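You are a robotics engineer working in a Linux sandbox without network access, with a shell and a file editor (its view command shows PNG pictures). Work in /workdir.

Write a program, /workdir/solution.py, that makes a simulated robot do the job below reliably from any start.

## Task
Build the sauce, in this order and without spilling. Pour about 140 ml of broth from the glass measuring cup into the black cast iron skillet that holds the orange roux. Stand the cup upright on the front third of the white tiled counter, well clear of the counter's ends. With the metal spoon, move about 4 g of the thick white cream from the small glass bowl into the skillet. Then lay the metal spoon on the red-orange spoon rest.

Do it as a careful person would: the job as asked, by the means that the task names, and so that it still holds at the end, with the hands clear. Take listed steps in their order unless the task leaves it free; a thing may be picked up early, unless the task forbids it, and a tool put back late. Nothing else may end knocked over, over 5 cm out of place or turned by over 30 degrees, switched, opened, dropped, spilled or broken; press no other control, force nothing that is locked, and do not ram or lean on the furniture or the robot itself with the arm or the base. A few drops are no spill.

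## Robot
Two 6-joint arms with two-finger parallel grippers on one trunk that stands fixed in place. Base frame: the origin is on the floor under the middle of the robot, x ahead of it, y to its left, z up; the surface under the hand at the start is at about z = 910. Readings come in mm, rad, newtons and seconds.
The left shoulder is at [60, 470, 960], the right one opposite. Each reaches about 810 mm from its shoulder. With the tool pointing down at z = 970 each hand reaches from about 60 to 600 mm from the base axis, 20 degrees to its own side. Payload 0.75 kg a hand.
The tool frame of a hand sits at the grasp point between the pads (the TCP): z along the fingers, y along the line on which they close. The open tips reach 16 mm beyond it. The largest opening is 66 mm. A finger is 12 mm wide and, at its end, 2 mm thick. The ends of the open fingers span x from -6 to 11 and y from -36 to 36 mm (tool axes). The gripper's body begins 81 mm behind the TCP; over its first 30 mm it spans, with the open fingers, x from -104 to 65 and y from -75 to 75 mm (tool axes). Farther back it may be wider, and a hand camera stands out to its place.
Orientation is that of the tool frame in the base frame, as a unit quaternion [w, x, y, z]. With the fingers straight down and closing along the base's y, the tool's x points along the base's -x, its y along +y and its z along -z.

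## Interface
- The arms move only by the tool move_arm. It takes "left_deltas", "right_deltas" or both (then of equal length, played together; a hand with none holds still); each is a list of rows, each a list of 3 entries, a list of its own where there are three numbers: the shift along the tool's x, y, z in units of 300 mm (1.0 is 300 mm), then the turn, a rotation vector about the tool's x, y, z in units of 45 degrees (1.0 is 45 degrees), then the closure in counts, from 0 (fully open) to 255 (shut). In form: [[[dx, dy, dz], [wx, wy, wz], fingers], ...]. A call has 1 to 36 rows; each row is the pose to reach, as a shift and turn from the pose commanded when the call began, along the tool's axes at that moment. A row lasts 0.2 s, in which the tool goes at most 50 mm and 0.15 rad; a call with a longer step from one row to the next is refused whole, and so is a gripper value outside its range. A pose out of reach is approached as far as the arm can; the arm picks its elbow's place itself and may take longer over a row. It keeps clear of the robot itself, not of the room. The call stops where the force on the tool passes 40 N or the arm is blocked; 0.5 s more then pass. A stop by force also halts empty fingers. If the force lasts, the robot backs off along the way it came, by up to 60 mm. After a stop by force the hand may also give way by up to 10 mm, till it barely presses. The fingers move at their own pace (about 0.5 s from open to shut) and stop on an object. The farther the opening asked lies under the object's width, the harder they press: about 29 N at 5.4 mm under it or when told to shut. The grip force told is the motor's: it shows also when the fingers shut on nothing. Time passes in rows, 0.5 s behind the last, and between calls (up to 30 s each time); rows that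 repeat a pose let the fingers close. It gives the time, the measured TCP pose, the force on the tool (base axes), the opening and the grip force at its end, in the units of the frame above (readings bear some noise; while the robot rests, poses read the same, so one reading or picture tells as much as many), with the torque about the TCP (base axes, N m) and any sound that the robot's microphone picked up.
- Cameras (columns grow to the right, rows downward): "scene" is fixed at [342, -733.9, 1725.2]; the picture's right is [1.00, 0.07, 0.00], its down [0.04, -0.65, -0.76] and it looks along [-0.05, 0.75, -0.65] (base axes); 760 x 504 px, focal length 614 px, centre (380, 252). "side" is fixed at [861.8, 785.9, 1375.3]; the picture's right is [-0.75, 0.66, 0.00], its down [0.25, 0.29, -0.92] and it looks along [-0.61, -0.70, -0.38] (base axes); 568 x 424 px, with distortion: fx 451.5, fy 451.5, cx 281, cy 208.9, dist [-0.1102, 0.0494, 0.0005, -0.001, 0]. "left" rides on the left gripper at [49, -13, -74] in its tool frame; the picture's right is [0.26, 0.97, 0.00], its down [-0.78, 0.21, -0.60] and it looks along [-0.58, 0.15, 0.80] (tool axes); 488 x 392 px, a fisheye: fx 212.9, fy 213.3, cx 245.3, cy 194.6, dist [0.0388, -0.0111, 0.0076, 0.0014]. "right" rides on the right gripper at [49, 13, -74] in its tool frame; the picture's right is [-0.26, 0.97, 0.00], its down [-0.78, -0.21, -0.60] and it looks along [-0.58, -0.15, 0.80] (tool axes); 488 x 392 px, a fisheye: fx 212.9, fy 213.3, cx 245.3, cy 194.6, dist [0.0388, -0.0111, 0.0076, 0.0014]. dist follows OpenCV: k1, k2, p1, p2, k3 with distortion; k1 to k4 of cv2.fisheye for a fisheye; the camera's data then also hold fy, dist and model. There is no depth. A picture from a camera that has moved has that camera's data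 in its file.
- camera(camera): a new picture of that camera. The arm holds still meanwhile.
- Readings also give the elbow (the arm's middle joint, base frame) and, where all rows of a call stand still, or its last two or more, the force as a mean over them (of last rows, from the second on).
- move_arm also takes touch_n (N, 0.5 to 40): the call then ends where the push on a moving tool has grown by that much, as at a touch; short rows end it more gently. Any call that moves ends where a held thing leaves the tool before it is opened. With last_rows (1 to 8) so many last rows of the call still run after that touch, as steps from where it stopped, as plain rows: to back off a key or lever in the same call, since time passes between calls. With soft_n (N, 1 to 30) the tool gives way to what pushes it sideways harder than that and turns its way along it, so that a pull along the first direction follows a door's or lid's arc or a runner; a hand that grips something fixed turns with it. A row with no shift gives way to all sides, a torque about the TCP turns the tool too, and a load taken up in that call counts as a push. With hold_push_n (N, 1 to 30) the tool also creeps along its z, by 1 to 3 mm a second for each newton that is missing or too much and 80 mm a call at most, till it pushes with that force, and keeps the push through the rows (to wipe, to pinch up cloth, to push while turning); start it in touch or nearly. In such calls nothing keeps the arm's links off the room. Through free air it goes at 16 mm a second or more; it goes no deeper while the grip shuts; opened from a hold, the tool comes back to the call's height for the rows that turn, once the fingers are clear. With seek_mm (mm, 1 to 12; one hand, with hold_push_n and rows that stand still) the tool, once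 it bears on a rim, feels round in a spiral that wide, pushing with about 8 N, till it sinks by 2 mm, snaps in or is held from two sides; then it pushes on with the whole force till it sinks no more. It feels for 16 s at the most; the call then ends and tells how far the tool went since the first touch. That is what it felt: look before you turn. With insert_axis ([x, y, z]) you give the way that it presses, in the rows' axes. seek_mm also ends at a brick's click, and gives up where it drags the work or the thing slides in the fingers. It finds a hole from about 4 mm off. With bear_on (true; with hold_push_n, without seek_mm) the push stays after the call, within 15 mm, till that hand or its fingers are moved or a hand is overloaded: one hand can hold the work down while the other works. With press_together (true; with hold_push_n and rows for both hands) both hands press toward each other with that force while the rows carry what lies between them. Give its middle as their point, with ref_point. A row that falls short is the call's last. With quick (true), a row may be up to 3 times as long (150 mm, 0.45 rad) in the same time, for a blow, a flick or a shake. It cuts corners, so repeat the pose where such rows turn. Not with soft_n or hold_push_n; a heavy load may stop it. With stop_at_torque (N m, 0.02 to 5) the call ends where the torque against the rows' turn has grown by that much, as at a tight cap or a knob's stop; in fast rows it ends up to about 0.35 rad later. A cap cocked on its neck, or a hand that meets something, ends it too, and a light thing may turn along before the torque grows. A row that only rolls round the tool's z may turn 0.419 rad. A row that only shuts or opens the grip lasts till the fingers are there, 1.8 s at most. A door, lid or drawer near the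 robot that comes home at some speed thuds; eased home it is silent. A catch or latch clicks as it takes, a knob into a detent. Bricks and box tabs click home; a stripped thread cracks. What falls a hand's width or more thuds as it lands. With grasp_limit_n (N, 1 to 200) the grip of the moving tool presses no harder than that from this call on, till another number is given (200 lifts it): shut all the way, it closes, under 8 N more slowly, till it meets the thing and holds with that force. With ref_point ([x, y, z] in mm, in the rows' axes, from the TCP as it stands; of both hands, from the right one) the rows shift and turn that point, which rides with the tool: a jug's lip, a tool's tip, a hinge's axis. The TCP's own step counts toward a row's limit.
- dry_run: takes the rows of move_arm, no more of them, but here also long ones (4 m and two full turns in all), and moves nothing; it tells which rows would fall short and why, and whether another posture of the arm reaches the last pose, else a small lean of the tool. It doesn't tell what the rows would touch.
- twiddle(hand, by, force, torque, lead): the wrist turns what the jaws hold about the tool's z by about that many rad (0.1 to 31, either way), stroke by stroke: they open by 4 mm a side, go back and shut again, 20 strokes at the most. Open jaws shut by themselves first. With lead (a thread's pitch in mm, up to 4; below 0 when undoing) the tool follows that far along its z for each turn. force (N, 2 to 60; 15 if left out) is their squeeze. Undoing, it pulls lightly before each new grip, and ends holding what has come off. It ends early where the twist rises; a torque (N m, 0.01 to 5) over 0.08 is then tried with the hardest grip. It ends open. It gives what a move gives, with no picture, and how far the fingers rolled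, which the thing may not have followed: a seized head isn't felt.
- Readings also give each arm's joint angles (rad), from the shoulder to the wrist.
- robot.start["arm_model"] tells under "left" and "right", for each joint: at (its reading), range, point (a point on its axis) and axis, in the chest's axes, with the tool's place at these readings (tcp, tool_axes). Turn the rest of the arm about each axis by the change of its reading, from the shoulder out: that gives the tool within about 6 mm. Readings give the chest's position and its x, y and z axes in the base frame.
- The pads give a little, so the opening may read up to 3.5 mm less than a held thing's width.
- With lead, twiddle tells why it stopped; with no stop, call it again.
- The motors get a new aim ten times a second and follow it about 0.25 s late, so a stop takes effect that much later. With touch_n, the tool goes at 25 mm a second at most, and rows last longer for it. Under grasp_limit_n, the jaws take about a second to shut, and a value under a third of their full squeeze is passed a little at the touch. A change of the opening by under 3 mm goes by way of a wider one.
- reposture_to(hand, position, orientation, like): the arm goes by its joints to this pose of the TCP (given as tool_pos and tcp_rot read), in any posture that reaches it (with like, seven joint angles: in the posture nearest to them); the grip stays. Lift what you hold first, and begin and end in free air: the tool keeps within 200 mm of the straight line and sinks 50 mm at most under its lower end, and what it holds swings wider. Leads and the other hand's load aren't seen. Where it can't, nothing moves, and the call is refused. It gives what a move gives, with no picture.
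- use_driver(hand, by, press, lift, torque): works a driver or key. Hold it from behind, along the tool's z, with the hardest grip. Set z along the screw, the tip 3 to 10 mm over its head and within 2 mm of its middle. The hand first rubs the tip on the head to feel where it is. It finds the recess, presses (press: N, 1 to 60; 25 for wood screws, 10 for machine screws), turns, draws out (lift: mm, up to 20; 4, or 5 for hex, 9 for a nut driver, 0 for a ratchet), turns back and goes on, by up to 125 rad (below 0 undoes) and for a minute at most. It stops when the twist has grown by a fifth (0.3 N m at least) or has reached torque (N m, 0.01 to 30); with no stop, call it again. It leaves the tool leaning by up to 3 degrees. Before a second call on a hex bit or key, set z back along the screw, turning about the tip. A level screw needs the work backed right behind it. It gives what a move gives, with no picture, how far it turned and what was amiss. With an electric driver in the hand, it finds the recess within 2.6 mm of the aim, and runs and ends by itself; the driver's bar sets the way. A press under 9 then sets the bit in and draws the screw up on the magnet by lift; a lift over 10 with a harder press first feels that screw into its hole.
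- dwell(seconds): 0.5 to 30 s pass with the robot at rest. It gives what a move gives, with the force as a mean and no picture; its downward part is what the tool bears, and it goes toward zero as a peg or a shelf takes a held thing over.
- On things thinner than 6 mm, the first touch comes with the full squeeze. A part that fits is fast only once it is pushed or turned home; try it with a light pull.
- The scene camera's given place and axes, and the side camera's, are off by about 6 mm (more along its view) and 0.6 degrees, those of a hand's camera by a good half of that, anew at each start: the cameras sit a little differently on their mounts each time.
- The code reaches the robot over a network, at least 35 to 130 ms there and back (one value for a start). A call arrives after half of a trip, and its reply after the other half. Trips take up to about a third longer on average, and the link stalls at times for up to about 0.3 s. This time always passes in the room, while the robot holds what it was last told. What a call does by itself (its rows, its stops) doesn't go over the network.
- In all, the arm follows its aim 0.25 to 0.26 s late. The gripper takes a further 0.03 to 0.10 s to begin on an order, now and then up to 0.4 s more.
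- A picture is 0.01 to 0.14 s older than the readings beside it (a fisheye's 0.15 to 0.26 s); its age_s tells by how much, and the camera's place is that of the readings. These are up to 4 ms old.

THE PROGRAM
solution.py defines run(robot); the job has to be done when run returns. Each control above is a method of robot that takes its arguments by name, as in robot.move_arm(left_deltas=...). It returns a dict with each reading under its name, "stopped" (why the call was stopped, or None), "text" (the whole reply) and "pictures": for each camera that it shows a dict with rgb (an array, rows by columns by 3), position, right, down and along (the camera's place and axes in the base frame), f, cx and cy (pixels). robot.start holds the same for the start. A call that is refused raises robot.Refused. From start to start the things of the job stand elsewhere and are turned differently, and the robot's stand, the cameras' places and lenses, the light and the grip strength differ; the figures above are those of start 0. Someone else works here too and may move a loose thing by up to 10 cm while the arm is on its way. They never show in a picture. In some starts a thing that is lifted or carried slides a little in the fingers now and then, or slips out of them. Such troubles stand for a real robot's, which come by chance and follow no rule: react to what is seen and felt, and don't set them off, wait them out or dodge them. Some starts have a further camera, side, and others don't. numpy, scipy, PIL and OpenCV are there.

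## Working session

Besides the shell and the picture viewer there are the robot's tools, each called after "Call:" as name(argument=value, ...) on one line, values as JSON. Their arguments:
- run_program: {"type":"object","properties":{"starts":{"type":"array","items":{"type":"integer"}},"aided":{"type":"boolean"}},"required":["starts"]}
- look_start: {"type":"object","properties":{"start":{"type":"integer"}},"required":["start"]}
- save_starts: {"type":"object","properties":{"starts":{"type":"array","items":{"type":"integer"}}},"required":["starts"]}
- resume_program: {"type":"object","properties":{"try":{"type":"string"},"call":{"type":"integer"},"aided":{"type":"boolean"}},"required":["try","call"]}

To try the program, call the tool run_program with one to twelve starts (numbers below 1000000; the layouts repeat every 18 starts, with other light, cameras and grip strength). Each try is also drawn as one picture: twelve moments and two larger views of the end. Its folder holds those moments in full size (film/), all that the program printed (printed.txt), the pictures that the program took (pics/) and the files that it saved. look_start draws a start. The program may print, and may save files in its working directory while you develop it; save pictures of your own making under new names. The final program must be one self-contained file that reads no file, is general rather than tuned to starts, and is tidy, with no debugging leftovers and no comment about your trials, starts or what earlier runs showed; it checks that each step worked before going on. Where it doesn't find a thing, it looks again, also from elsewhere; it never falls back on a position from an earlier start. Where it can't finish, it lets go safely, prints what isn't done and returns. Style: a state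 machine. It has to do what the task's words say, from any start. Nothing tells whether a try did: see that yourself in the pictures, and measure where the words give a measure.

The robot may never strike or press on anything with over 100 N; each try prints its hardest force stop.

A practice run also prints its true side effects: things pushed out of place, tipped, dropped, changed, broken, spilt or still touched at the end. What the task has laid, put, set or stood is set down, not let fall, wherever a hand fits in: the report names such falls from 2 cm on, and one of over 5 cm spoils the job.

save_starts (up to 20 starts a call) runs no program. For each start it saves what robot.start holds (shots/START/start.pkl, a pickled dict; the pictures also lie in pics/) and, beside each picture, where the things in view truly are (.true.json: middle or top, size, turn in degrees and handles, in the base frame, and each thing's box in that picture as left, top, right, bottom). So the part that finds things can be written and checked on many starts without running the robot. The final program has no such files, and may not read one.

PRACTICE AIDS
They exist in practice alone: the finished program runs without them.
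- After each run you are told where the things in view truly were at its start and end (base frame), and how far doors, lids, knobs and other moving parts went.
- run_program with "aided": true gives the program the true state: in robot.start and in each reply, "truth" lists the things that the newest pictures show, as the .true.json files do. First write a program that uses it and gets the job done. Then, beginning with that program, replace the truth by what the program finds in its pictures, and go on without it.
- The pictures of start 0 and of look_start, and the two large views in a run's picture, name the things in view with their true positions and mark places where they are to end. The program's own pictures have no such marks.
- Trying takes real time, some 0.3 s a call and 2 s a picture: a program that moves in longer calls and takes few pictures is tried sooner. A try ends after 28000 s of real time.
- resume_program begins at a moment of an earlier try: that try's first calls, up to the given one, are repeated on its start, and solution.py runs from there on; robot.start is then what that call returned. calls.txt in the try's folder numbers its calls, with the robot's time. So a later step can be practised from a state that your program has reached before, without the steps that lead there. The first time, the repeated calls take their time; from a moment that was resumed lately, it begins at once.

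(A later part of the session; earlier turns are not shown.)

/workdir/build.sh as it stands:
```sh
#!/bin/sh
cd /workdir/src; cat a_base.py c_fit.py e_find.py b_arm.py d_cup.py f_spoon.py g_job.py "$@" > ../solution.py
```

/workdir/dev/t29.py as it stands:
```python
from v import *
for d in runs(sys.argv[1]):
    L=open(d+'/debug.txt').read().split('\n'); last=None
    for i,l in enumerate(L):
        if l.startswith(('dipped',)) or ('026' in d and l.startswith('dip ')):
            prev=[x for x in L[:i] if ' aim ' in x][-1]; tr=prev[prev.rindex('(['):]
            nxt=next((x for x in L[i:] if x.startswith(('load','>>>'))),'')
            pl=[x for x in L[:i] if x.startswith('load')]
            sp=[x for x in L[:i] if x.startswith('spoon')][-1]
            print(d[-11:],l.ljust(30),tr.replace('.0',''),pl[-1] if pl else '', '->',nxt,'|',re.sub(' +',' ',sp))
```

```bash
cd /workdir; cat src/c_fit.py src/e_find.py
```

```text
# ---------------------------------------------------------------- fitting outlines

def brightness(view):
    return view.rgb.max(-1) / 255


def warmth(view):
    """Near 1 for broth, roux and the spoon rest; near 0 for white, grey and black."""
    red, blue = view.rgb[..., 0], view.rgb[..., 2]
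    return (red - blue) / (red + 40)


def glow(view):
    """High for what is both bright and orange."""
    return (view.rgb[..., 0] - view.rgb[..., 2]) / 255


def yellowness(view):
    """Near 1 for broth and roux, near 0 for the spoon rest and for white."""
    green, blue = view.rgb[..., 1], view.rgb[..., 2]
    return np.clip((green - blue) / (green + 40) - 0.2, 0, 1) * 1.6


def redness(view):
    """Near 1 for the spoon rest, near 0 for broth and for white."""
    red, green = view.rgb[..., 0], view.rgb[..., 1]
    return np.clip((red - green) / (red + 40) - 0.15, 0, 1) * 2


def circle(radius, z, count=72, span=(0, 360)):
    """Points of a level circle, anticlockwise from above."""
    angles = np.radians(np.linspace(*span, count))
    return np.column_stack([radius * np.cos(angles), radius * np.sin(angles), np.full(count, float(z))])


def polyline(corners, spacing):
    corners = np.asarray(corners, float)
    way = np.r_[0, np.cumsum(np.linalg.norm(np.diff(corners, axis=0), axis=1))]
    at = np.linspace(0, way[-1], int(way[-1] / spacing) + 2)
    return np.column_stack([np.interp(at, way, corners[:, k]) for k in range(3)])


def mirrored(profile, spacing):
    """The outline, anticlockwise from above, given by rows of x, half width and height."""
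    half = np.array(profile, float)
    return polyline(np.vstack([half * [1, -1, 1], half[::-1]]), spacing)


def edge_field(image, seen, sign, contrast):
    """The slope of an image as a complex number of size up to 1, with its angle doubled if it has no sign."""
    slope = (cv2.Sobel(image, -1, 1, 0) + 1j * cv2.Sobel(image, -1, 0, 1)) * seen / (4 * contrast)
    slope = slope / np.sqrt(np.abs(slope) ** 2 + 1)
    slope = slope * sign if sign else slope ** 2
    return [cv2.GaussianBlur(part, (0, 0), 0.7) for part in (slope.real, slope.imag)]


class Edge:
    """A curve that should lie on an edge of an image.

    curve(values) gives its points, anticlockwise as the camera sees them. Outwards the image
    rises (sign 1), falls (-1) or does either (0). shown(values) tells which points nothing hides.
    """

    def __init__(self, view, image, curve, sign, contrast, shown=None):
        self.view, self.curve, self.sign, self.contrast, self.shown = view, curve, sign, contrast, shown
        self.image = cv2.GaussianBlur(np.asarray(image, np.float32), (0, 0), 0.7)
        self.clear = view.clear.astype(np.float32)

    def pixels(self, values):
        pixels = self.view.project(self.curve(values))
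        return (pixels[1:] + pixels[:-1]) / 2

    def normals(self, values):
        return unit(np.diff(self.view.project(self.curve(values)), axis=0))[:, ::-1] * [-1, 1]

    def unhidden(self, values):
        shown = np.ones(len(self.curve(values)), bool) if self.shown is None else self.shown(values)
        return shown[1:] & shown[:-1]

    def agreement(self, values, changes):
        """How much edge runs along the curve, for each of many small changes of the values."""
        pixels, normals = self.pixels(values), self.normals(values) @ [1, 1j]
        slope = np.array([self.pixels(values + step) - pixels for step in np.eye(len(values)) * 1e-3]) / 1e-3
        trials = pixels + np.tensordot(changes, slope, 1)
        normals = normals ** (1 if self.sign else 2) * self.unhidden(values)
        real, imaginary = edge_field(self.image, self.clear, self.sign, self.contrast)
        return sample(real, trials) @ normals.real + sample(imaginary, trials) @ normals.imag

    def search(self, values, reach):
        """For each point: its outward normal, the edge's pixel, whether it is in view, and its weight."""
        offsets = np.arange(-reach - 1.5, reach + 1.6, 0.5)
        middles, normals = self.pixels(values), self.normals(values)
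        lines = middles[:, None] + normals[:, None] * offsets[:, None]
        clear, profile = sample(self.clear, lines) > 0.5, sample(self.image, lines)
        visible = clear[:, np.abs(offsets) <= 3].all(1) & self.unhidden(values)
        rise = (profile[:, 4:] - profile[:, :-4]) * clear[:, 2:-2]
        rise, offsets = np.abs(rise) if self.sign == 0 else self.sign * rise, offsets[2:-2]
        before, at, after = rise[:, :-2], rise[:, 1:-1], rise[:, 2:]
        merit = (at >= before) * (at > after) * np.sqrt(np.maximum(at, 0)) / (1 + (offsets[1:-1] / reach) ** 2)
        pick = np.arange(len(merit)), merit.argmax(1)
        finer = (after - before)[pick] / (4 * np.maximum((2 * at - before - after)[pick], 1e-6))
        found = middles + normals * (offsets[1:-1][pick[1]] + np.clip(finer, -0.25, 0.25))[:, None]
        weight = np.clip(at[pick] / self.contrast - 0.5, 0, 1) * (merit[pick] > 0) * visible
        return normals, found, visible, weight


class Fit:
    """Moves a model's values, which are expected within their spread, until its curves lie on their edges.

    support tells for each edge what share of its points in view found it, and seen what share is in view.
    """

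    def __init__(self, edges, expected, spread, tries=5, reaches=(4, 3, 2, 2)):
        self.edges, self.expected, self.spread = edges, np.array(expected, float), np.array(spread, float)
        draws = np.random.default_rng(0).normal(size=(6000, len(spread)))
        merits = sum(edge.agreement(self.expected, draws * self.spread) for edge in edges)
        starts = self.expected + self.spread * draws[np.argsort(-merits)[:tries]]
        self.values = max((self.descend(start, reaches) for start in [self.expected, *starts]), key=self.merit)
        tallies = [self.tally(edge, self.values) for edge in edges]
        self.support = [float(hits.sum() / max(visible.sum(), 1)) for hits, visible in tallies]
        self.seen = [float(visible.mean()) for _, visible in tallies]

    @staticmethod
    def tally(edge, values):
        normals, found, visible, weight = edge.search(values, 2)
        return weight * np.exp(-((edge.pixels(values) - found) * normals).sum(1) ** 4 / 2), visible

    def merit(self, values):
        hits = sum(self.tally(edge, values)[0].sum() for edge in self.edges)
        return hits - 0.5 * (((values - self.expected) / self.spread) ** 2).sum()

    def descend(self, values, reaches):
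        for reach in reaches:
            searches = [edge.search(values, reach) for edge in self.edges]
            normals, found, _, weights = (np.concatenate(part) for part in zip(*searches))

            def misses(at):
                return ((np.concatenate([edge.pixels(at) for edge in self.edges]) - found) * normals).sum(1)

            miss = misses(values)
            slope = np.column_stack([misses(values + 0.01 * step) - miss for step in np.diag(self.spread)]) / 0.01
            shift = np.zeros(len(values))
            for width in (1.0, 0.6, 0.4, 0.3):
                weight = weights / (1 + ((miss + slope @ shift) / (width * reach)) ** 2) ** 2 / (0.5 * reach) ** 2
                shift = -np.linalg.solve((slope.T * weight) @ slope + np.eye(len(values)),
                                         slope.T @ (weight * miss) + (values - self.expected) / self.spread)
            values = values + shift * self.spread
        return values


# ---------------------------------------------------------------- finding things on the counter

SURE = 0.5
CUP_SETBACK = 132.0


class Outline(NamedTuple):
    """A closed curve of a thing, and how it shows: see Edge."""
    points: np.ndarray
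    image: Callable
    sign: int
    contrast: float


class Sighting(NamedTuple):
    sureness: float
    pose: Pose


def standing(place, yaw=0.0):
    return Pose([place[0], place[1], COUNTER_Z], attitude(yaw))


def top_view(view, image, xs, ys, z):
    """An image as it lies on a level plane, with rows along y, and where the camera sees that plane well."""
    x, y = np.meshgrid(xs, ys)
    points = np.dstack([x, y, np.full(x.shape, z)])
    pixels, rays = view.project(points), unit(view.pose.pos - points)
    return sample(image, pixels), (sample(view.clear, pixels) > 0.99) & (rays[..., 2] > 0.55)


class Shape:
    """A thing that stands on the counter, known by its outlines."""

    CELL = 2.0

    def __init__(self, name, outlines, turns=False):
        self.name, self.outlines, self.turns = name, outlines, turns
        self.radius = max(np.linalg.norm(outline.points[:, :2], axis=1).max() for outline in outlines)

    def edges(self, view, pose_of):
        return [Edge(view, outline.image(view), lambda values, points=outline.points: pose_of(values)(points),
                     outline.sign, outline.contrast) for outline in self.outlines]

    def match(self, view, middle, reach, yaws):
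        """The pose near a point at which the outlines run along the most edges."""
        rim = int(self.radius / self.CELL) + 2
        cells = np.arange(-int(reach / self.CELL) - rim, int(reach / self.CELL) + rim + 1) * self.CELL
        layers = []
        for outline in self.outlines:
            image = cv2.GaussianBlur(outline.image(view), (0, 0), 0.7)
            flat, seen = top_view(view, image, middle[0] + cells, middle[1] + cells,
                                  middle[2] + outline.points[:, 2].mean())
            seen = cv2.erode(seen.astype(np.float32), np.ones((3, 3)))
            layers.append(edge_field(flat, seen, outline.sign, outline.contrast) + [seen])
        best = -1.0, None
        for yaw in yaws:
            along = shown = 0
            for outline, layer in zip(self.outlines, layers):
                points = outline.points[:, :2] @ [1, 1j] * np.exp(1j * np.radians(yaw)) / self.CELL
                normals = np.exp(1j * np.angle(-1j * np.diff(points)) * (1 if outline.sign else 2))
                spots = np.round((points[1:] + points[:-1]) / 2) + rim * (1 + 1j)
                kernels = np.zeros((2 * rim + 1, 2 * rim + 1, 3), np.float32)
                np.add.at(kernels, (spots.imag.astype(int), spots.real.astype(int)),
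                          np.column_stack([normals.real, normals.imag, np.abs(normals)]) / len(spots))
                sums = [cv2.matchTemplate(layer[k], kernels[..., k], cv2.TM_CCORR) for k in range(3)]
                along, shown = along + sums[0] + sums[1], shown + sums[2]
            scores = along / (0.6 * shown + 0.4 * len(layers))
            row, column = np.unravel_index(scores.argmax(), scores.shape)
            if scores[row, column] > best[0]:
                best = scores[row, column], Pose(middle + [cells[rim + column], cells[rim + row], 0], attitude(yaw))
        return best[1]

    def fit(self, view, guess, enough=0.6):
        """How sure it is that the thing stands near a guess, if that much of it is in view, and its pose."""
        def pose_of(values):
            return Pose(guess.pos + values[:3], attitude(guess.yaw + values[3]))

        fit = Fit(self.edges(view, pose_of), np.zeros(4), [2.5, 2.5, 2, 1.5 if self.turns else 0.01])
        sureness = np.prod(fit.support) ** (1 / len(fit.support)) * min(1, np.mean(fit.seen) / enough)
        return Sighting(float(sureness), pose_of(fit.values))

    def sight(self, view, guess=None, enough=0.6):
        """The thing as one view shows it: near the guess if it is still there, else anywhere."""
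        near = Sighting(0.0, None) if guess is None else self.fit(view, guess, enough)
        if near.sureness > 0.7:
            return near
        yaws = range(0, 360, 4) if self.turns else [0]
        found = self.fit(view, self.match(view, standing(view.pose.pos).pos, 260, yaws))
        return found if found.sureness >= 1.2 * near.sureness else near


def bare_counter(views, xs, ys):
    """Where any of the views shows plain white counter, with rows along y."""
    bare = np.zeros((len(ys), len(xs)), bool)
    for view in views:
        light, seen = top_view(view, cv2.medianBlur(brightness(view), 5), xs, ys, COUNTER_Z)
        if seen.any():
            warm = top_view(view, cv2.medianBlur(warmth(view), 5), xs, ys, COUNTER_Z)[0]
            bare |= seen & (light > 0.6 * np.percentile(light[seen], 85)) & (warm < 0.3)
    return bare


def place_for_cup(views, cup, pan):
    """The free spot nearest to the cup that is in the counter's front third and far from its ends."""
    cell = 4.0
    xs, ys = np.arange(100, 600, cell), cup.pos[1] + np.arange(-400, 400, cell)
    x, y = np.meshgrid(xs, ys)
    bare = bare_counter(views, xs, ys) | (np.hypot(x - cup.pos[0], y - cup.pos[1]) < 85)
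    share = bare.mean(0)
    edge = int(np.argmax(share[4:] - share[:-4])) + 2
    middle = min(edge + int(CUP_SETBACK / cell), len(xs) - 1)
    room = cv2.distanceTransform(bare.astype(np.uint8), cv2.DIST_L2, 5)[:, middle] * cell
    run = np.r_[ys[bare[:, edge + 5:middle].mean(1) > 0.7], pan.pos[1]]
    fits = (room > 70) & (ys > run.min() + 170) & (ys < run.max() - 170)
    if not fits.any():
        raise Trouble("no free spot is seen on the front of the counter")
    return np.array([xs[middle], min(ys[fits], key=lambda at: abs(at - cup.pos[1])), COUNTER_Z])
```

```bash
cd /workdir; cat src/d_cup.py src/f_spoon.py src/z_rec.py src/z_res.py src/x6.py
```

```text
# ---------------------------------------------------------------- the skillet, the cup and its broth
# The cup's frame stands on the middle of its foot, with x toward the spout. The fingers pinch the
# handle's bar, and the cup's wall leans on their tips.

CUP_RIM = (47.8, 96.8)
CUP_BEAD = (46.5, 92.5, 2.3)
CUP_LIP = np.array([56.0, 0.0, 96.0])
CUP_BRIM = (46.0, 96.5)
CUP_BAR = np.array([-65.0, 0.0, 68.0])
CUP_TAPER = 0.108
CUP_BODY = np.vstack([circle(52, 97, 24), circle(40, 0, 24), CUP_LIP])
CUP_SPOUT = [(41.4, 23.9, 96.8), (46.5, 17, 96.8), (53, 9.3, 96.5), (57, 4, 96), (58, 0, 96)]
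CUP_HANDLE = [(-52, 6, 82), (-69, 6, 76), (-72, 3, 72), (-72, 0, 72)]
CUP_GRASP = Pose.placing(FINGERTIP, [-46.2, 0, 40], tool_axes(0, 56, 180))
CUP_FROM_ABOVE = Shape("measuring cup", [
    Outline(circle(*CUP_RIM, 60, (30, 330)), brightness, 1, 0.08),
    Outline(mirrored(CUP_SPOUT, 3), brightness, 1, 0.08),
    Outline(mirrored(CUP_HANDLE, 3)[::-1], brightness, 1, 0.05)], turns=True)


class HeldCup(NamedTuple):
    merit: float
    support: float
    hold: Pose
    level: float


def pan_shape(broth):
    """The skillet with so much broth on its roux."""
    return Shape("skillet", [Outline(circle(105.3 + broth / 70, 13.8 + broth / 45), glow, -1, 0.08),
                             Outline(circle(127, 51), brightness, 1, 0.08)])


def cup_radius(level):
    return 33.5 + CUP_TAPER * level


def cup_volume(level):
    return np.pi * (cup_radius(level) ** 3 - cup_radius(8) ** 3) / (3000 * CUP_TAPER)


def cup_level(volume):
    return ((volume * 3000 * CUP_TAPER / np.pi + cup_radius(8) ** 3) ** (1 / 3) - cup_radius(0)) / CUP_TAPER


def level_kept(tilt):
    """The level at which the broth stops running when the cup is tipped toward its spout."""
    return CUP_BRIM[1] - CUP_BRIM[0] * np.tan(np.radians(tilt))


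def tilt_keeping(level):
    return float(np.degrees(np.arctan2(CUP_BRIM[1] - level, CUP_BRIM[0])))


def cup_shape(level):
    return Shape("measuring cup", [Outline(circle(cup_radius(level), level), yellowness, -1, 0.15),
                                   Outline(circle(*CUP_RIM), brightness, 1, 0.08)])


def broth_edge(view, state):
    """The edge of the broth, as far as it is seen through the cup's mouth.

    state(values) gives the cup's pose, the level, and the two slopes of the sloshing surface.
    """
    def ring(values):
        cup, level, slosh = state(values)
        spokes, up = circle(1, 0, 90), np.r_[slosh, 1] @ cup.rot
        drop = spokes @ up / up[2]
        radius = cup_radius(level) / (1 + CUP_TAPER * drop)
        return cup(spokes * radius[:, None] + np.outer(level - radius * drop, UP))

    def shown(values):
        back = state(values)[0].inverse()
        points, eye = back(ring(values)), back(view.pose.pos)
        mouth = points + (eye - points) * ((CUP_RIM[1] - points[:, 2]) / (eye[2] - points[:, 2]))[:, None]
        return np.linalg.norm(mouth[:, :2], axis=1) < 43

    return Edge(view, warmth(view), ring, -1, 0.1, shown)


def bead_edge(view, state):
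    """The inner outline of the rim's near side, which is dark against the broth."""
    middle = circle(*CUP_BEAD[:2], 50, (115, 245))
    along = np.cross(UP, middle)

    def outline(values):
        cup = state(values)[0]
        return cup(middle + CUP_BEAD[2] * unit(np.cross(cup.inverse()(view.pose.pos) - middle, along)))

    return Edge(view, brightness(view), outline, -1, 0.1)


def measure_standing_cup(view, guess, level):
    """The cup's pose and the broth's level, from a view straight above it."""
    def state(values):
        return guess.shifted(values[:3]), values[3], [0, 0]

    rim = Edge(view, brightness(view), lambda values: state(values)[0](circle(*CUP_RIM)), 1, 0.08)
    fit = Fit([rim, broth_edge(view, state)], [0, 0, 0, level], [3, 3, 2, 8])
    if min(fit.support) < SURE or min(fit.seen) < 0.6:
        raise Trouble("the cup does not stand under the camera")
    middle = state(fit.values)[0].pos
    sighting = CUP_FROM_ABOVE.fit(view, CUP_FROM_ABOVE.match(view, middle, 2, range(0, 360, 2)))
    if sighting.sureness < SURE:
        raise Trouble("the cup's spout and handle are not seen")
    return Pose(middle, sighting.pose.rot), float(fit.values[3])


def measure_held_cup(view, hold, level, level_spread, pivot, spread):
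    """The cup's pose in the hand and the broth's level, if the cup may have slid so far and turned about a pivot."""
    def held(values):
        return hold @ Pose.about(pivot, attitude(*values[3:6]), values[:3])

    def state(values):
        return view.tool @ held(values), values[6], values[7:]

    fit = Fit([broth_edge(view, state), bead_edge(view, state)], [0, 0, 0, 0, 0, 0, level, 0, 0],
              [*spread, level_spread, 0.015, 0.015])
    return HeldCup(fit.merit(fit.values), float(np.sqrt(np.prod(fit.support))), held(fit.values), float(fit.values[6]))


def track_held_cup(view, hold, level, level_spread):
    """The held cup as a view shows it; a far slide is believed only if it fits clearly better than a small one."""
    near = measure_held_cup(view, hold, level, level_spread, CUP_BAR, [0.6, 0.3, 0.8, 1.5, 1.5, 0.3])
    far = measure_held_cup(view, hold, level, level_spread, [-50, 0, 50], [1.5, 0.5, 4, 2, 7, 0.5])
    return far if far.merit > near.merit + 6 else near


# ---------------------------------------------------------------- the spoon, its rest and the cream
# The spoon's frame lies on the counter under its middle, with x toward the tip; the rest's x points to its head.

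SPOON_HANDLE = [(30, 2.9, 16), (16, 2.6, 17.5), (0, 2.8, 15.5), (-40, 4.4, 10), (-70, 5.3, 5.5), (-88, 5.2, 3),
                (-93, 4, 2), (-94.5, 0, 2)]
SPOON_HEAD = [(x, half, 14.5) for x, half in [
    (33.5, 0), (35.4, 6.9), (40.2, 12.9), (46, 16.4), (53, 18.9), (60, 19.8), (68, 19.2), (76, 17.1), (84, 13.5),
    (90, 9.3), (93.5, 4.7), (94.5, 0)]]
REST_RIM = [(x, half, 12) for x, half in [
    (-115, 0), (-113, 9), (-107, 17), (-98, 21.5), (-90, 22), (-40, 23), (-15, 24), (0, 27), (15, 33), (30, 40.5),
    (45, 46), (65, 49), (82, 46.5), (97, 38), (108, 25), (114, 10), (115, 0)]]
SPOON_TIP = np.array([94.5, 0.0, 14.5])
SPOON_DISH = np.array([62.0, 0.0, 4.0])
SPOON_PINCH = np.array([6.0, 0.0, 16.0])
SPOON_GRASP = Pose.placing(FINGERTIP, [6, 0, 7.5], tool_axes(180, 115))
CREAM_Z = 29.7
GRAMS_PER_MM = 0.9

SPOON = Shape("spoon", [Outline(mirrored(SPOON_HANDLE, 5), brightness, 0, 0.06),
                        Outline(mirrored(SPOON_HEAD, 3), brightness, 0, 0.06)], turns=True)
REST = Shape("spoon rest", [Outline(mirrored(REST_RIM, 6), redness, -1, 0.15)], turns=True)
BOWL = Shape("bowl of cream", [Outline(circle(46.8, CREAM_Z), brightness, -1, 0.02),
                               Outline(circle(56.8, 43.2), brightness, 1, 0.03)])


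def measure_held_spoon(view, hold, spread):
    """The spoon's pose in the hand, and how well the view bears it out."""
    def held(values):
        return hold @ Pose.about(SPOON_PINCH, attitude(*values[3:]), values[:3])

    curves = [mirrored(SPOON_HEAD, 2), polyline(SPOON_HANDLE[:2], 2), polyline(SPOON_HANDLE[:2], 2) * [1, -1, 1]]
    edges = [Edge(view, brightness(view), lambda values, curve=curve: (view.tool @ held(values))(curve), 0, 0.05)
             for curve in curves]
    fit = Fit(edges, np.zeros(6), spread)
    return held(fit.values), fit.support[0] * min(1, fit.seen[0] / 0.5)


def cream_on_spoon(view, hold):
    """The mass of the drop of cream in the spoon's head, from the size of its outline."""
    spoon = view.tool @ hold

    def outline(values):
        x, y, width, stretch = values
        return spoon(circle(width, 0, 48) * [stretch, 1, 1] + [x, y, 11])

    edge = Edge(view, brightness(view), outline, -1, 0.06)
    fits = [Fit([edge], [66, 0, width, 1.15], [4, 1.5, 1.5, 0.12], tries=2) for width in (7, 9.5, 12, 14.5)]
    fit = max(fits, key=lambda each: each.support[0])
    if fit.support[0] < 0.6:
        return 0.0
    return 3.1 * (fit.values[2] / 11.0) ** 4.5


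# ================================================================ development wrapper
import pickle as _pickle, time as _time, traceback as _tb, inspect as _inspect
np.set_printoptions(suppress=True, linewidth=220, precision=2)
LOG = []
JOBS = []
_NAMES = ('measuring cup', 'spoon', 'prep bowl', 'spoon rest', 'cast iron skillet', 'front counter')
TRUTH = {}
_OUT = []
_print = print
def dbg(*a):
    if not _OUT: _OUT.append(open('debug.txt', 'w'))
    _print(*[round(float(x), 2) if isinstance(x, (float, np.floating)) else x for x in a], file=_OUT[0], flush=True)
def print(*a):
    _print(*a); dbg('>>>', *a)
def _tag():
    f = _inspect.currentframe(); out = []
    while f:
        if isinstance(f.f_locals.get('self'), Job) and f.f_code.co_name not in ('run', '<lambda>'): out.append(f.f_code.co_name)
        f = f.f_back
    return '.'.join(out[::-1])
def _state():
    j = JOBS[0]; o = {}
    for k, v in j.__dict__.items():
        if isinstance(v, Pose): o[k] = (v.pos.copy(), v.rot.copy())
        elif isinstance(v, (float, np.floating, np.ndarray)): o[k] = v
    return o


class Recorder:
    def __init__(s, robot):
        s._r = robot; s.start = robot.start; s.Refused = robot.Refused; s.n = 0; s.note(robot.start)

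    def note(s, r):
        for t in r.get('truth') or []:
            if t['name'] in _NAMES: TRUTH[t['name']] = t

    def __getattr__(s, name):
        def call(**kw):
            t = _time.time(); r = getattr(s._r, name)(**kw); s.n += 1; s.note(r)
            LOG.append(dict(kind=name, n=s.n, kw=kw, wall=_time.time() - t, tag=_tag(), r=dict(r)))
            if name != 'camera':
                extra = [l for l in r['text'].split('\n') if not l.startswith(('time', 'left_', 'right_', 'chest', 'left joints', 'right joints'))]
                if extra: dbg('   #', s.n, extra)
            return r
        return call


_look, _follow, _grip, _init = Arm.look, Arm.follow, Arm.set_grip, Job.__init__
def _short(n):
    t = TRUTH.get(n)
    return t and (t['centre'], t['yaw'], t['tilt'], t['foot_top_z'][0])
def look(s, *a, **k):
    v = _look(s, *a, **k)
    LOG[-1].update(side=s.side, pos=v.pose.pos, rot=v.pose.rot, reading=s.reading(), offsets=s.offsets.copy(), mount=(s.mount.pos.copy(), s.mount.rot.copy()), truth=dict(TRUTH), width=s.width(), job=_state())
    dbg(f"   [pic {sum(e['kind']=='camera' for e in LOG)-1} call {LOG[-1]['n']} {s.side} {LOG[-1]['tag']}]", _short('spoon' if s.side == 'left' else 'measuring cup'))
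    return v
def show(s):
    p, g = s.pose(), s.goal(); r = s.reply; e = LOG[-1]
    e.update(side=s.side, pos=p.pos, rot=p.rot, truth=dict(TRUTH))
    dbg(f"   #{e['n']} t={r['time']} w{e['wall']:.0f} {s.side[0]} {e['tag']} aim {np.round(g.pos,1)} err {np.round(p.pos-g.pos,1)} rot {np.round(np.degrees(turn_vector(p.rot@g.rot.T)),1)} F {r[s.side+'_force']} w {s.width()} q {np.round(s.aim,2)}", _short('spoon' if s.side == 'left' else 'measuring cup'))
def follow(s, *a, **k):
    _follow(s, *a, **k); show(s)
def set_grip(s, *a, **k):
    _grip(s, *a, **k); show(s)
def init(s, robot):
    _init(s, robot); JOBS[:] = [s]
Arm.look, Arm.follow, Arm.set_grip, Job.__init__ = look, follow, set_grip, init
_run = run
def run(robot):
    t = _time.time()
    try:
        _run(Recorder(robot))
    except Exception:
        print(_tb.format_exc()[-900:])
    finally:
        _pickle.dump(LOG, open('log.pkl', 'wb')); _pickle.dump(dict(globals().get('START') or robot.start), open('start.pkl', 'wb'))
        _pickle.dump({a.side: (a.offsets, a.mount.pos, a.mount.rot) for a in (JOBS[0].left, JOBS[0].right)}, open('cal.pkl', 'wb'))
        print('wall', round(_time.time() - t), 'began', _time.strftime('%H:%M:%S', _time.gmtime(t)))


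def resumed(robot):
    import glob
    S = [_pickle.load(open(f, 'rb')) for f in glob.glob('/workdir/dev/snaps/*.pkl')]
    s = min(S, key=lambda s: abs(s['time'] - robot.start['time']))
    print('snapshot', s['time'], robot.start.get('time'))
    dec = lambda v: Pose(v[1], v[2]) if isinstance(v, tuple) and len(v) == 3 and isinstance(v[0], str) and v[0] == 'POSE' else v
    now, robot.start = robot.start, s['start']
    job = Job(robot)
    job.__dict__.update({k: dec(v) for k, v in s['job'].items()})
    for a in (job.left, job.right):
        o = dict(s['arms'][a.side]); a.chain.low, a.chain.high = o.pop('limits')
        a.__dict__.update({k: dec(v) for k, v in o.items()})
    TRUTH.update({k: v for k, v in s['truth'].items() if k in _NAMES})
    global START
    START = s['start']
    return job
def _run(robot):
    experiment(resumed(robot))


TRIALS = [('A', 7, 12), ('A', 4, 12), ('A', 7, 12), ('A', 4, 12), ('B', 7, 12), ('B', 4, 12), ('B', 10, 13), ('B', 7, 12)]
def experiment(self):
    arm = self.left
    view, around = self.watch_spoon()
    self.bowl = self.find(BOWL, [around], self.bowl, 0.4)
    first = True
    for kind, depth, deep in TRIALS:
        arm.go(self.in_bowl(17, 16, 30), about=self.spoon_hold(SPOON_TIP))
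        if first:
            _, around = self.watch_spoon()
            self.bowl = BOWL.fit(around, self.bowl, 0.25).pose
            first = False
        surface = self.bowl.pos[2] + CREAM_Z
        arm.trace([self.in_bowl(17 + 3 * t, 16 - (16 + deep + 1) * t, 30) for t in ease(5)], learn=False)
        d0 = surface - self.tip_height()
        arm.trace([self.in_bowl(20, -deep - 1 + (deep + 1 - depth) * t, 30) for t in ease(4)], hold=3, learn=False)
        d1 = surface - self.tip_height(); tr = TRUTH['spoon']
        if kind == 'A':
            rows = [self.in_bowl(26, 27 - depth, 14), self.in_bowl(28, 40, -5), self.in_bowl(28, 60, -5)]
        else:
            rows = [self.in_bowl(22, 45 - depth, 22), self.in_bowl(26, 55, 3), self.in_bowl(28, 60, -8)]
        arm.trace(rows, hold=3, learn=False, quick=True)
        view, _ = self.watch_spoon()
        print(kind, depth, round(d0, 1), round(d1, 1), tr['centre'], tr['tilt'], tr['foot_top_z'][0], '->', round(cream_on_spoon(view, self.spoon_hold), 2))
```

```bash
cd /workdir; cat src/g_job.py
```

```text
# ---------------------------------------------------------------- the job

SURVEY = [((370, 420, 1150), -10, 86, 0), ((350, 260, 1150), 20, 45, 50), ((350, 140, 1150), -30, 84, -20),
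          ((350, 130, 1150), -100, 48, -120), ((400, 290, 1150), -30, 42, -160), ((360, 330, 1150), -20, 90, -100)]
SURVEY_SHIFTS = [(0, 0, 0), (-40, 70, 10), (10, -25, -20)]
SPOON_SLIDE = ([1.2, 0.5, 0.8, 0.7, 1.5, 2], [5, 1, 2, 1.5, 8, 4])
TRIES = 4


class Job:
    """The state machine: each state does one step, checks it, and returns the next state."""

    def __init__(self, robot):
        self.robot = robot
        self.right, self.left = Arm(robot, "right"), Arm(robot, "left")
        self.cup = self.pan = self.left_pan = self.spoon = self.bowl = self.rest = self.cup_place = None
        self.cup_hold = self.spoon_hold = self.first_level = self.dip_z = None
        self.level, self.lip_setback, self.load, self.cream = 70.0, 0.0, 0.0, 0.0
        self.undone = ["the broth is not poured", "the cup is not stood at the front of the counter",
                       "the cream is not in the skillet", "the spoon is not on its rest"]

    def run(self):
        state, failures = self.find_spoon, Counter()
        while state is not None:
            try:
                state = state()
            except (Trouble, self.robot.Refused) as trouble:
                print(f"{state.__name__}: {trouble}")
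                failures[state.__name__] += 1
                resume = self.let_go()
                state = resume if failures[state.__name__] < TRIES else None
        print("Not done: " + "; ".join(self.undone) + "." if self.undone else "The sauce is built.")

    def let_go(self):
        """Puts down what a hand holds, clears the hand, and tells from which state the job can go on."""
        for _ in range(3):
            try:
                (self.put_spoon_back if self.cup_done() else self.put_cup_down)()
                break
            except (Trouble, self.robot.Refused) as trouble:
                print(f"while letting go: {trouble}")
        return self.find_spoon if self.cup_done() or self.spoon is None else self.find_cup

    # ------------------------------------------------------------ looking and moving

    def park(self, arm):
        arm.swing(Pose([280, arm.chain.shoulder[1], 1160], tool_axes(0, 90)))

    def rise(self, arm):
        if arm.goal().pos[2] < COUNTER_Z + 120:
            arm.go(arm.goal() @ Pose([0, 0, -60]))
        arm.grip = OPEN
        arm.go(arm.goal().shifted(max(0, COUNTER_Z + 220 - arm.goal().pos[2]) * UP))

    def survey(self, arm, *shapes):
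        """Views of the counter on the arm's side, and the things in them; if one is missing, from elsewhere."""
        side = np.sign(arm.chain.shoulder[1])
        self.park(self.left if arm is self.right else self.right)
        for shift in SURVEY_SHIFTS:
            views = []
            for place, yaw, pitch, roll in SURVEY:
                arm.swing(Pose(np.add(place, shift) * [1, side, 1], tool_axes(side * yaw, pitch, side * roll)))
                views.append(arm.look())
            try:
                if not arm.calibrated:
                    arm.calibrate(views)
                return views, *(self.find(shape, views) for shape in shapes)
            except Trouble as trouble:
                print(f"survey: {trouble}")
        raise Trouble(f"looking again on the {arm.side} has not helped")

    @staticmethod
    def find(shape, views, guess=None, enough=0.6):
        best = max((shape.sight(view, guess, enough) for view in views), key=lambda sighting: sighting.sureness)
        if best.sureness < SURE:
            raise Trouble(f"the {shape.name} is not seen")
        return best.pose

    @staticmethod
    def hover(arm, place, short, height, pitch):
        """Brings the camera, uppermost on the hand, to a height over a place or so far short of it."""
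        yaw = bearing(place - arm.chain.shoulder)
        eye = place - short * heading(yaw) + height * UP
        arm.swing(Pose.placing(arm.mount.pos, eye, tool_axes(yaw + np.copysign(20, arm.aim[5]), pitch, 180)), 0.7)

    @staticmethod
    def within_wrist_range(arm, poses_at):
        """The least turn away from the ideal heading at which the wrist reaches all of some poses on one side."""
        for swerve in sorted(range(-16, 17), key=abs):
            solutions = [arm.solve(pose, 0.07) for pose in poses_at(swerve)]
            if all(angles is not None for angles in solutions) and np.ptp([q[5] for q in solutions]) < 2:
                return swerve
        raise Trouble(f"it is out of the {arm.side} arm's reach")

    # ------------------------------------------------------------ the broth

    def poured(self):
        return cup_volume(self.first_level or self.level) - cup_volume(self.level)

    def broth_missing(self):
        return self.poured() < 0.92 * BROTH_ML

    def cup_done(self):
        return len(self.undone) <= 2

    def find_cup(self):
        views, self.pan, self.cup = self.survey(self.right, pan_shape(self.poured()), cup_shape(self.level))
        if self.cup_place is None:
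            self.cup_place = place_for_cup(views, self.cup, self.pan)
        return self.check_pan

    def check_pan(self):
        """Looks at the skillet with both hands; the left one stays, to watch it while the cup hides it."""
        self.hover(self.right, self.pan.pos, 120, 270, 50)
        self.hover(self.left, self.pan.pos, 150, 290, 48)
        self.pan = self.find(pan_shape(self.poured()), [self.right.look()], self.pan)
        self.left_pan = self.find(pan_shape(self.poured()), [self.left.look()], self.pan)
        dbg('pan', self.pan.pos, self.left_pan.pos)
        return self.check_cup

    def check_cup(self):
        """Looks straight down on the standing cup, to see what is left to do with it."""
        for _ in range(3):
            self.hover(self.right, self.cup.pos, 0, 255, 72)
            view = self.right.look()
            self.cup = self.find(cup_shape(self.level), [view], self.cup)
            if apart(self.cup.pos, view.pose.pos) < 25:
                break
        self.cup, self.level = measure_standing_cup(view, self.cup, self.level)
        self.first_level = self.first_level or self.level
        dbg('standing', self.cup.pos, self.cup.yaw, self.level, self.poured())
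        if self.broth_missing() or apart(self.cup.pos, self.cup_place) > 50:
            return self.take_cup
        print(f"{self.poured():.0f} ml of broth are poured, and the cup stands upright.")
        self.undone = self.undone[-2:]
        self.park(self.right)
        return self.take_spoon

    def take_cup(self):
        arm, shape = self.right, cup_shape(self.level)

        def grasp(swerve, back=0.0):
            return self.cup @ Pose.about(CUP_BAR, attitude(swerve)) @ CUP_GRASP @ Pose([0, 0, -back])

        swerve = self.within_wrist_range(arm, lambda turned: [grasp(turned), grasp(turned, 100)])
        if abs(arm.solve(grasp(swerve, 100))[5] - arm.aim[5]) > 1:
            arm.swing(grasp(swerve, 100).shifted(100 * UP))
        for back, grip in ((100, OPEN), (50, AJAR)):
            arm.grip = grip
            arm.go(grasp(swerve, back))
            arm.settle(3)
            seen = shape.sight(arm.look(), self.cup, 0.4)
            dbg('before', seen.sureness, seen.pose.pos - self.cup.pos, swerve)
            if seen.sureness < 0.35 or apart(seen.pose.pos, self.cup.pos) > 12:
                self.cup = seen.pose if seen.sureness > SURE else self.cup
                self.rise(arm)
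                return self.check_cup
            self.cup = Pose(seen.pose.pos, self.cup.rot)
        for push in (8, 13, 18):
            arm.go(grasp(swerve).shifted(push * heading(self.cup.yaw)), step=10, learn=False)
            arm.set_grip(SHUT, 5)
            if 2.5 < arm.width() <= 4.9:
                break
            arm.set_grip(AJAR)
        else:
            raise Trouble("the cup's handle does not come to lie behind the pads")
        hold = (Pose.about(CUP_BAR, attitude(swerve)) @ CUP_GRASP).inverse()
        seen = measure_held_cup(arm.look(), hold, self.level, 0.2, CUP_BAR, [2, 1, 2, 3, 0.4, 0.3])
        dbg('held', seen.support, seen.hold.inverse()(FINGERTIP), seen.level)
        self.cup_hold = seen.hold if seen.support > 0.42 else hold
        self.cup = standing((arm.goal() @ self.cup_hold).pos, (arm.goal() @ self.cup_hold).yaw)
        self.carry_cup(self.cup.pos + 30 * UP, self.cup.yaw, step=10)
        self.watch_cup()
        if abs((CUP_GRASP @ self.cup_hold).pitch) > 8:
            raise Trouble("the cup hangs askew in the fingers")
        self.carry_cup(self.cup.pos + 80 * UP, self.cup.yaw, step=20)
        return self.pour if self.broth_missing() else self.stand_cup

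    def carry_cup(self, place, yaw, **options):
        self.right.go(Pose(place, attitude(yaw)) @ self.cup_hold.inverse(), **options)

    def watch_cup(self, level_spread=0.5):
        """Looks at the held cup, notes how far it has slid, and gives the broth's level."""
        view = self.right.look()
        if self.right.width() < 1.5:
            raise Trouble("the cup has slipped out of the fingers")
        seen = track_held_cup(view, self.cup_hold, self.level, level_spread)
        dbg('watch', seen.support, self.right.width(), seen.hold.inverse()(FINGERTIP), (view.tool @ seen.hold).pitch, (CUP_GRASP @ seen.hold).pitch, self.level, seen.level)
        if seen.support < 0.42:
            return self.level
        self.cup_hold = seen.hold
        return seen.level

    def watch_pan(self):
        """Takes note if the skillet has been moved since the left hand last saw it."""
        view = self.left.look().without((self.right.pose() @ self.cup_hold)(CUP_BODY))
        before, self.left_pan = self.left_pan, self.find(pan_shape(self.poured()), [view], self.left_pan)
        shift = (self.left_pan.pos - before.pos) * [1, 1, 0]
        dbg('pan shift', shift)
        self.pan = self.pan.shifted(shift)
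        return np.linalg.norm(shift) > 8

    def cup_tilt(self):
        return (self.right.goal() @ self.cup_hold).pitch

    def cup_heading(self, place):
        return bearing(place - self.right.chain.shoulder) + np.copysign(13, self.right.aim[5])

    def pouring(self, tilt):
        """The tool's pose with the cup's lip over the skillet and its foot clear of the skillet's rim and handle."""
        yaw, angle = self.cup_heading(self.pan.pos), np.radians(tilt)
        lip = self.pan.pos - self.lip_setback * heading(yaw) + (64 + 96 * np.cos(angle) - 19 * np.sin(angle)) * UP
        return Pose.placing(CUP_LIP, lip, attitude(yaw, tilt)) @ self.cup_hold.inverse()

    def bring_cup_over_pan(self):
        """Holds the cup upright, with its lip as near to the skillet's middle as the wrist can pour from."""
        for _ in range(3):
            for self.lip_setback in range(55, 86, 5):
                if self.right.solve(self.pouring(49), 0.02) is not None:
                    break
            dbg('setback', self.lip_setback)
            self.right.go(self.pouring(0).shifted(8 * UP), step=25)
            if not self.watch_pan():
                return
        raise Trouble("the skillet does not stay where it was seen")

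    def tip_cup(self, tilt, rate, hold=1):
        """Tips the cup to a tilt, at about so many degrees a second."""
        start = self.cup_tilt()
        rows = int(abs(tilt - start) / rate * 5) + 2
        self.right.trace([self.pouring(start + (tilt - start) * t) for t in ease(rows)], hold=hold)

    def pour(self):
        """Pours most of the broth at once and the rest in small steps, reading the level after each."""
        self.bring_cup_over_pan()
        self.tip_cup(tilt_keeping(self.level) - 5, 12)
        self.watch_cup()
        tilt, hold = tilt_keeping(cup_level(cup_volume(self.first_level) - BROTH_ML + 22)), 8
        for _ in range(12):
            self.tip_cup(tilt, 6, hold)
            reached = (self.right.pose() @ self.cup_hold).pitch
            self.level = min(self.level, level_kept(reached))
            self.level = self.watch_cup(3)
            missing = BROTH_ML - self.poured()
            dbg('tilted', tilt, reached, self.level, self.poured())
            if missing < 4:
                break
            tilt, hold = self.cup_tilt() + max(0.3, missing / 12), 3
        self.tip_cup(0, 14)
        return self.stand_cup

    def stand_cup(self):
        if apart(self.cup_place, self.pan.pos) < 200:
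            self.cup_place[1] = self.pan.pos[1] - 200
        self.cup = standing(self.cup_place)
        self.put_cup_down()
        return self.check_cup

    def put_cup_down(self):
        """Sets the held cup upright at the place of self.cup, and takes the hand off it."""
        arm = self.right
        if self.cup_hold is not None and arm.width() > 1.5:
            if self.cup_tilt() > 12:
                self.tip_cup(0, 14)
            place, yaw = self.cup.pos, self.cup_heading(self.cup.pos)
            self.carry_cup(place + 80 * UP, yaw, step=25)
            self.carry_cup(place + 30 * UP, yaw, step=20)
            self.watch_cup(1)
            self.carry_cup(place + 12 * UP, yaw, step=12)
            with suppress(Trouble):
                self.carry_cup(place - 4 * UP, yaw, step=6, learn=False)
            self.cup = standing(place, yaw)
        self.cup_hold = None
        if arm.grip == SHUT:
            arm.set_grip(AJAR)
            arm.go(arm.goal() @ Pose([0, 0, -50]), step=20)
        self.rise(arm)

    # ------------------------------------------------------------ the cream

    def cream_missing(self):
        return self.cream < 0.7 * CREAM_G

    def find_spoon(self):
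        _, self.spoon, self.rest, self.bowl = self.survey(self.left, SPOON, REST, BOWL)
        return self.take_spoon if self.cup_done() else self.find_cup

    def at_spoon(self, spoon, height, grasp=SPOON_GRASP):
        """The tool's pose for a spoon that lies so, or above it, turned as little as the wrist needs."""
        def poses_at(swerve):
            tool = spoon @ Pose.about(SPOON_PINCH, attitude(swerve)) @ grasp
            return [tool, tool.shifted(130 * UP)]

        return poses_at(self.within_wrist_range(self.left, poses_at))[0].shifted(height * UP)

    def move_left(self, goal, **options):
        """Goes straight where the wrist's range allows it, and else round by the joints, high up."""
        arm = self.left
        end = arm.solve(goal)
        if end is None or abs(end[5] - arm.aim[5]) > 0.8 or arm.goal().angle_to(goal) > 0.8:
            top = COUNTER_Z + 160
            arm.go(arm.goal().shifted(max(0, top - arm.goal().pos[2]) * UP))
            arm.swing(goal.shifted(max(0, top - goal.pos[2]) * UP), 0.7)
        arm.go(goal, **options)

    def take_spoon(self):
        arm, heights = self.left, [130, 45, 16]
        for _ in range(10):
            arm.grip = OPEN if len(heights) == 3 else AJAR
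            self.move_left(self.at_spoon(self.spoon, heights[0]))
            arm.settle(4 if len(heights) > 1 else 1.5)
            before, self.spoon = self.spoon, self.find(SPOON, [arm.look()], self.spoon)
            if apart(before.pos, self.spoon.pos) > 20 or before.angle_to(self.spoon) > 0.2:
                arm.go(arm.goal().shifted((130 - heights[0]) * UP))
                heights = [130, 45, 16]
            elif len(heights) > 1:
                heights.pop(0)
            else:
                break
        else:
            raise Trouble("the spoon does not stay where it was seen")
        arm.go(self.at_spoon(self.spoon, 0), step=8)
        arm.settle(1.2)
        arm.set_grip(SHUT, 4)
        self.spoon_hold = SPOON_GRASP.inverse()
        away = np.zeros(3)
        if self.bowl is not None and apart(self.spoon(SPOON_DISH), self.bowl.pos) < 100:
            away = 25 * unit((self.spoon(SPOON_DISH) - self.bowl.pos) * [1, 1, 0])
        arm.go(arm.goal().shifted(18 * UP + away), step=12)
        self.watch_spoon()
        arm.go(arm.goal().shifted(100 * UP))
        return self.scoop if self.cream_missing() else self.lay_spoon

    def watch_spoon(self):
        """Looks at the held spoon and notes how far it has slid; gives the view, and the view without the spoon."""
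        view = self.left.look()
        if self.left.width() < 0.8:
            raise Trouble("the spoon is not in the fingers")
        for spread in SPOON_SLIDE:
            hold, support = measure_held_spoon(view, self.spoon_hold, spread)
            if support > 0.65:
                break
        dbg('spoon', support, self.left.width(), (SPOON_GRASP @ hold)(SPOON_TIP), (SPOON_GRASP @ hold).pitch)
        if support < 0.4 or self.left.width() < 2.5:
            raise Trouble("the spoon has turned in the fingers")
        self.spoon_hold = hold
        return view, view.without(*[(view.tool @ hold)(outline.points) for outline in SPOON.outlines])

    def spooning(self, point, place, yaw, tilt, roll=0.0):
        """The tool's pose with a point of the spoon at a place."""
        return Pose.placing(point, place, attitude(yaw, tilt, roll)) @ self.spoon_hold.inverse()

    def spoon_heading(self, place):
        return bearing(place - self.left.chain.shoulder) + 22

    def in_bowl(self, ahead, height, tilt):
        """The tool's pose with the spoon's tip so far beyond the bowl's middle and so high over the cream."""
        yaw = self.spoon_heading(self.bowl.pos)
        return self.spooning(SPOON_TIP, self.bowl.pos + ahead * heading(yaw) + (CREAM_Z + height) * UP, yaw, tilt)

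    def tip_height(self):
        return (self.left.pose() @ self.spoon_hold)(SPOON_TIP)[2]

    def dip(self):
        """Dips the spoon's tip to the height dip_z, and brings it out briskly, as the cream slides off a slow one."""
        arm = self.left
        arm.go(self.in_bowl(17, 16, 30), about=self.spoon_hold(SPOON_TIP))
        _, around = self.watch_spoon()
        seen = BOWL.fit(around, self.bowl, 0.25)
        dbg('bowl', seen.sureness, seen.pose.pos - self.bowl.pos)
        if seen.sureness < 0.35:
            arm.go(self.in_bowl(17, 110, 0), about=self.spoon_hold(SPOON_TIP))
            return False
        self.bowl = seen.pose
        surface = self.bowl.pos[2] + CREAM_Z
        self.dip_z = float(np.clip(self.dip_z or surface - 7, surface - 16, surface))
        depth = aim = surface - self.dip_z
        arm.trace([self.in_bowl(17 + 3 * t, 16 - (16 + aim) * t, 30) for t in ease(6)], learn=False)
        for _ in range(2):
            short = self.tip_height() - self.dip_z
            if short > 0.6:
                aim += min(short, 3)
                arm.trace([self.in_bowl(20, -aim, 30)], learn=False)
        dbg('dipped', self.dip_z, self.tip_height(), surface)
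        self.dip_z = self.tip_height()
        arm.trace([self.in_bowl(26, 27 - depth, 14)] + [self.in_bowl(28, height, -5) for height in (40, 62, 84, 104)],
                  hold=0, learn=False, quick=True)
        arm.go(self.in_bowl(28, 114, -14), about=self.spoon_hold(SPOON_TIP), hold=3)
        return True

    def scoop(self):
        """Dips the spoon, each time deeper or less deep, until it bears the cream that is missing."""
        wanted, dipped = CREAM_G - self.cream, False
        self.move_left(self.in_bowl(28, 114, -14))
        for attempt in range(8):
            view, around = self.watch_spoon()
            self.load = cream_on_spoon(view, self.spoon_hold)
            dbg('load', self.load)
            if dipped and abs(self.load - wanted) < 0.5 + 0.08 * attempt:
                return self.drop_cream
            if dipped:
                self.dip_z += float(np.clip((self.load - wanted) / GRAMS_PER_MM, -3.5, 3.5))
            before, self.bowl = self.bowl, self.find(BOWL, [around], self.bowl, 0.4)
            if apart(before.pos, self.bowl.pos) > 20:
                self.left.go(self.in_bowl(28, 114, -14))
            dipped = self.dip()
        raise Trouble("the spoon does not take up the right amount of cream")

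    def carry_spoon(self, place, tilt, roll=0.0, **options):
        """Brings the spoon's head over a place on the counter."""
        goal = self.spooning(SPOON_DISH, place + 115 * UP, self.spoon_heading(place) - 0.4 * roll, tilt, roll)
        self.left.go(goal, about=self.spoon_hold(SPOON_DISH), swivel=0.13, **options)

    def empty_spoon(self, place):
        """Rolls the spoon on its side over a place until the cream has dropped off."""
        for _ in range(3):
            self.carry_spoon(place, 0, 90, hold=16)
            self.carry_spoon(place, -5)
            self.load = cream_on_spoon(self.watch_spoon()[0], self.spoon_hold)
            if self.load < 0.5:
                return
        raise Trouble("the cream does not leave the spoon")

    def drop_cream(self):
        for _ in range(3):
            before = self.left_pan.pos
            place = before - 42 * unit((before - self.left.chain.shoulder) * [1, 1, 0])
            self.carry_spoon(place, -8)
            view, around = self.watch_spoon()
            self.left_pan = self.find(pan_shape(self.poured()), [around], self.left_pan, 0.3)
            dbg('pan', self.left_pan.pos - before)
            if apart(before, self.left_pan.pos) < 20:
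                break
        else:
            raise Trouble("the skillet does not stay where it was seen")
        self.load = cream_on_spoon(view, self.spoon_hold) or self.load
        dbg('load', self.load)
        self.cream += self.load
        self.empty_spoon(place)
        if self.cream_missing():
            return self.scoop
        print(f"{self.cream:.1f} g of cream are in the skillet.")
        self.undone = self.undone[-1:]
        return self.lay_spoon

    def lay_spoon(self):
        arm, heights = self.left, [130, 45]
        for _ in range(8):
            self.move_left(self.at_spoon(self.rest, heights[0], self.spoon_hold.inverse()))
            _, around = self.watch_spoon()
            before, self.rest = self.rest, self.find(REST, [around], self.rest, 0.3)
            if apart(before.pos, self.rest.pos) > 25 or before.angle_to(self.rest) > 0.2:
                arm.go(arm.goal().shifted((130 - heights[0]) * UP))
                heights = [130, 45]
            elif len(heights) > 1:
                heights.pop(0)
            else:
                break
        else:
            raise Trouble("the spoon rest does not stay where it was seen")
        self.spoon = self.rest.shifted(4 * UP)
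        self.put_spoon_back()
        return self.check_spoon

    def put_spoon_back(self):
        """Lays the held spoon at the pose of self.spoon, and takes the hand off it."""
        arm = self.left
        if self.spoon_hold is not None and arm.width() > 0.8:
            if self.load > 0.5:
                self.load = 0.0
                self.carry_spoon(self.bowl.pos, -8)
                self.empty_spoon(self.bowl.pos)
            grasp = self.spoon_hold.inverse()
            if apart(arm.goal().pos, self.spoon.pos) > 50:
                self.move_left(self.at_spoon(self.spoon, 130, grasp))
            arm.go(self.at_spoon(self.spoon, 15, grasp), step=25)
            with suppress(Trouble):
                arm.go(self.at_spoon(self.spoon, -1, grasp), step=8, learn=False)
        self.spoon_hold = None
        if arm.grip == SHUT:
            arm.set_grip(185)
            arm.go(arm.goal().shifted(30 * UP), step=15)
        arm.grip = OPEN
        arm.go(arm.goal().shifted(max(0, COUNTER_Z + 160 - arm.goal().pos[2]) * UP))

    def check_spoon(self):
        view = self.left.look()
        self.rest, self.spoon = self.find(REST, [view], self.rest), self.find(SPOON, [view], self.spoon)
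        lying = self.rest.inverse() @ self.spoon
        if np.hypot(*lying.pos[:2]) > 25 or abs(lying.yaw) > 15:
            raise Trouble("the spoon does not lie on its rest")
        self.undone = []
        with suppress(Trouble):
            self.park(self.left)


def run(robot):
    Job(robot).run()
```

```bash
cd /workdir; python dev/snap.py 31 16 83 && ./build.sh z_rec.py z_res.py x6.py; ls dev/snaps; python dev/t29.py 31 2>&1 | tail -30
```

```text
146 ml of broth are poured, and the cup stands upright.
saved 133.8 scoop.watch_spoon camera
26_12_101.pkl
26_9_32.pkl
31_16_83.pkl
31_3_41.pkl
/031_start1 dipped 931.49 931.42 938.49    ([318, 228, 974], -16, 30, 918) load 0.0 -> load 3.93 | spoon 0.83 5.9 [94.58 0.4 15.51] -0.91
/031_start5 dipped 929.84 930.43 936.84    ([323, 139, 975], -27, 31, 919) load 0.0 -> load 5.12 | spoon 0.95 5.8 [94.51 0.65 15.41] -0.72
/031_start5 dipped 931.68 931.95 936.58    ([324, 140, 976], -27, 30, 921) load 5.12 -> load 6.83 | spoon 0.82 5.8 [94.77 0.73 14.15] -0.1
/031_start5 dipped 935.1 934.54 936.58     ([323, 139, 979], -27, 31, 923) load 6.83 -> load 5.86 | spoon 0.83 5.8 [94.77 0.21 13.85] -0.1
/031_start5 dipped 934.09 933.94 934.09    ([324, 140, 978], -27, 30, 923) load 5.86 -> load 5.77 | spoon 0.78 5.8 [94.8 -0.15 13.16] 0.16
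/031_start5 dipped 933.87 933.71 933.87    ([325, 140, 978], -27, 30, 923) load 5.77 -> load 3.5 | spoon 0.85 5.8 [94.79 0.12 12.28] 0.76
031_start12 dipped 928.68 929.23 935.68    ([367, 267, 971], -7, 28, 918) load 0.0 -> load 4.59 | spoon 0.73 5.6 [93.04 3.8 9.48] 2.31
031_start12 dipped 929.88 929.82 935.75    ([366, 267, 971], -7, 28, 918) load 4.59 -> load 6.65 | spoon 0.67 5.6 [93.19 4.04 9.06] 2.46
031_start12 dipped 932.76 931.69 934.9     ([365, 269, 973], -7, 27, 922) load 6.65 -> load 4.58 | spoon 0.67 5.6 [93.29 4.7 6.12] 4.41
031_start16 dipped 929.02 927.49 936.02    ([372, 88, 972], -26, 30, 916) load 0.0 -> load 9.63 | spoon 0.93 5.8 [94.68 0.61 14.28] -0.18
031_start16 dipped 930.99 930.23 935.46    ([373, 87, 974], -26, 29, 920) load 9.63 -> load 9.52 | spoon 0.78 5.8 [94.94 0.12 12.43] 0.73
031_start16 dipped 932.82 932.7 932.82     ([374, 88, 977], -26, 29, 922) load 9.52 -> load 4.14 | spoon 0.8 5.8 [94.96 0.23 11.36] 1.29
```

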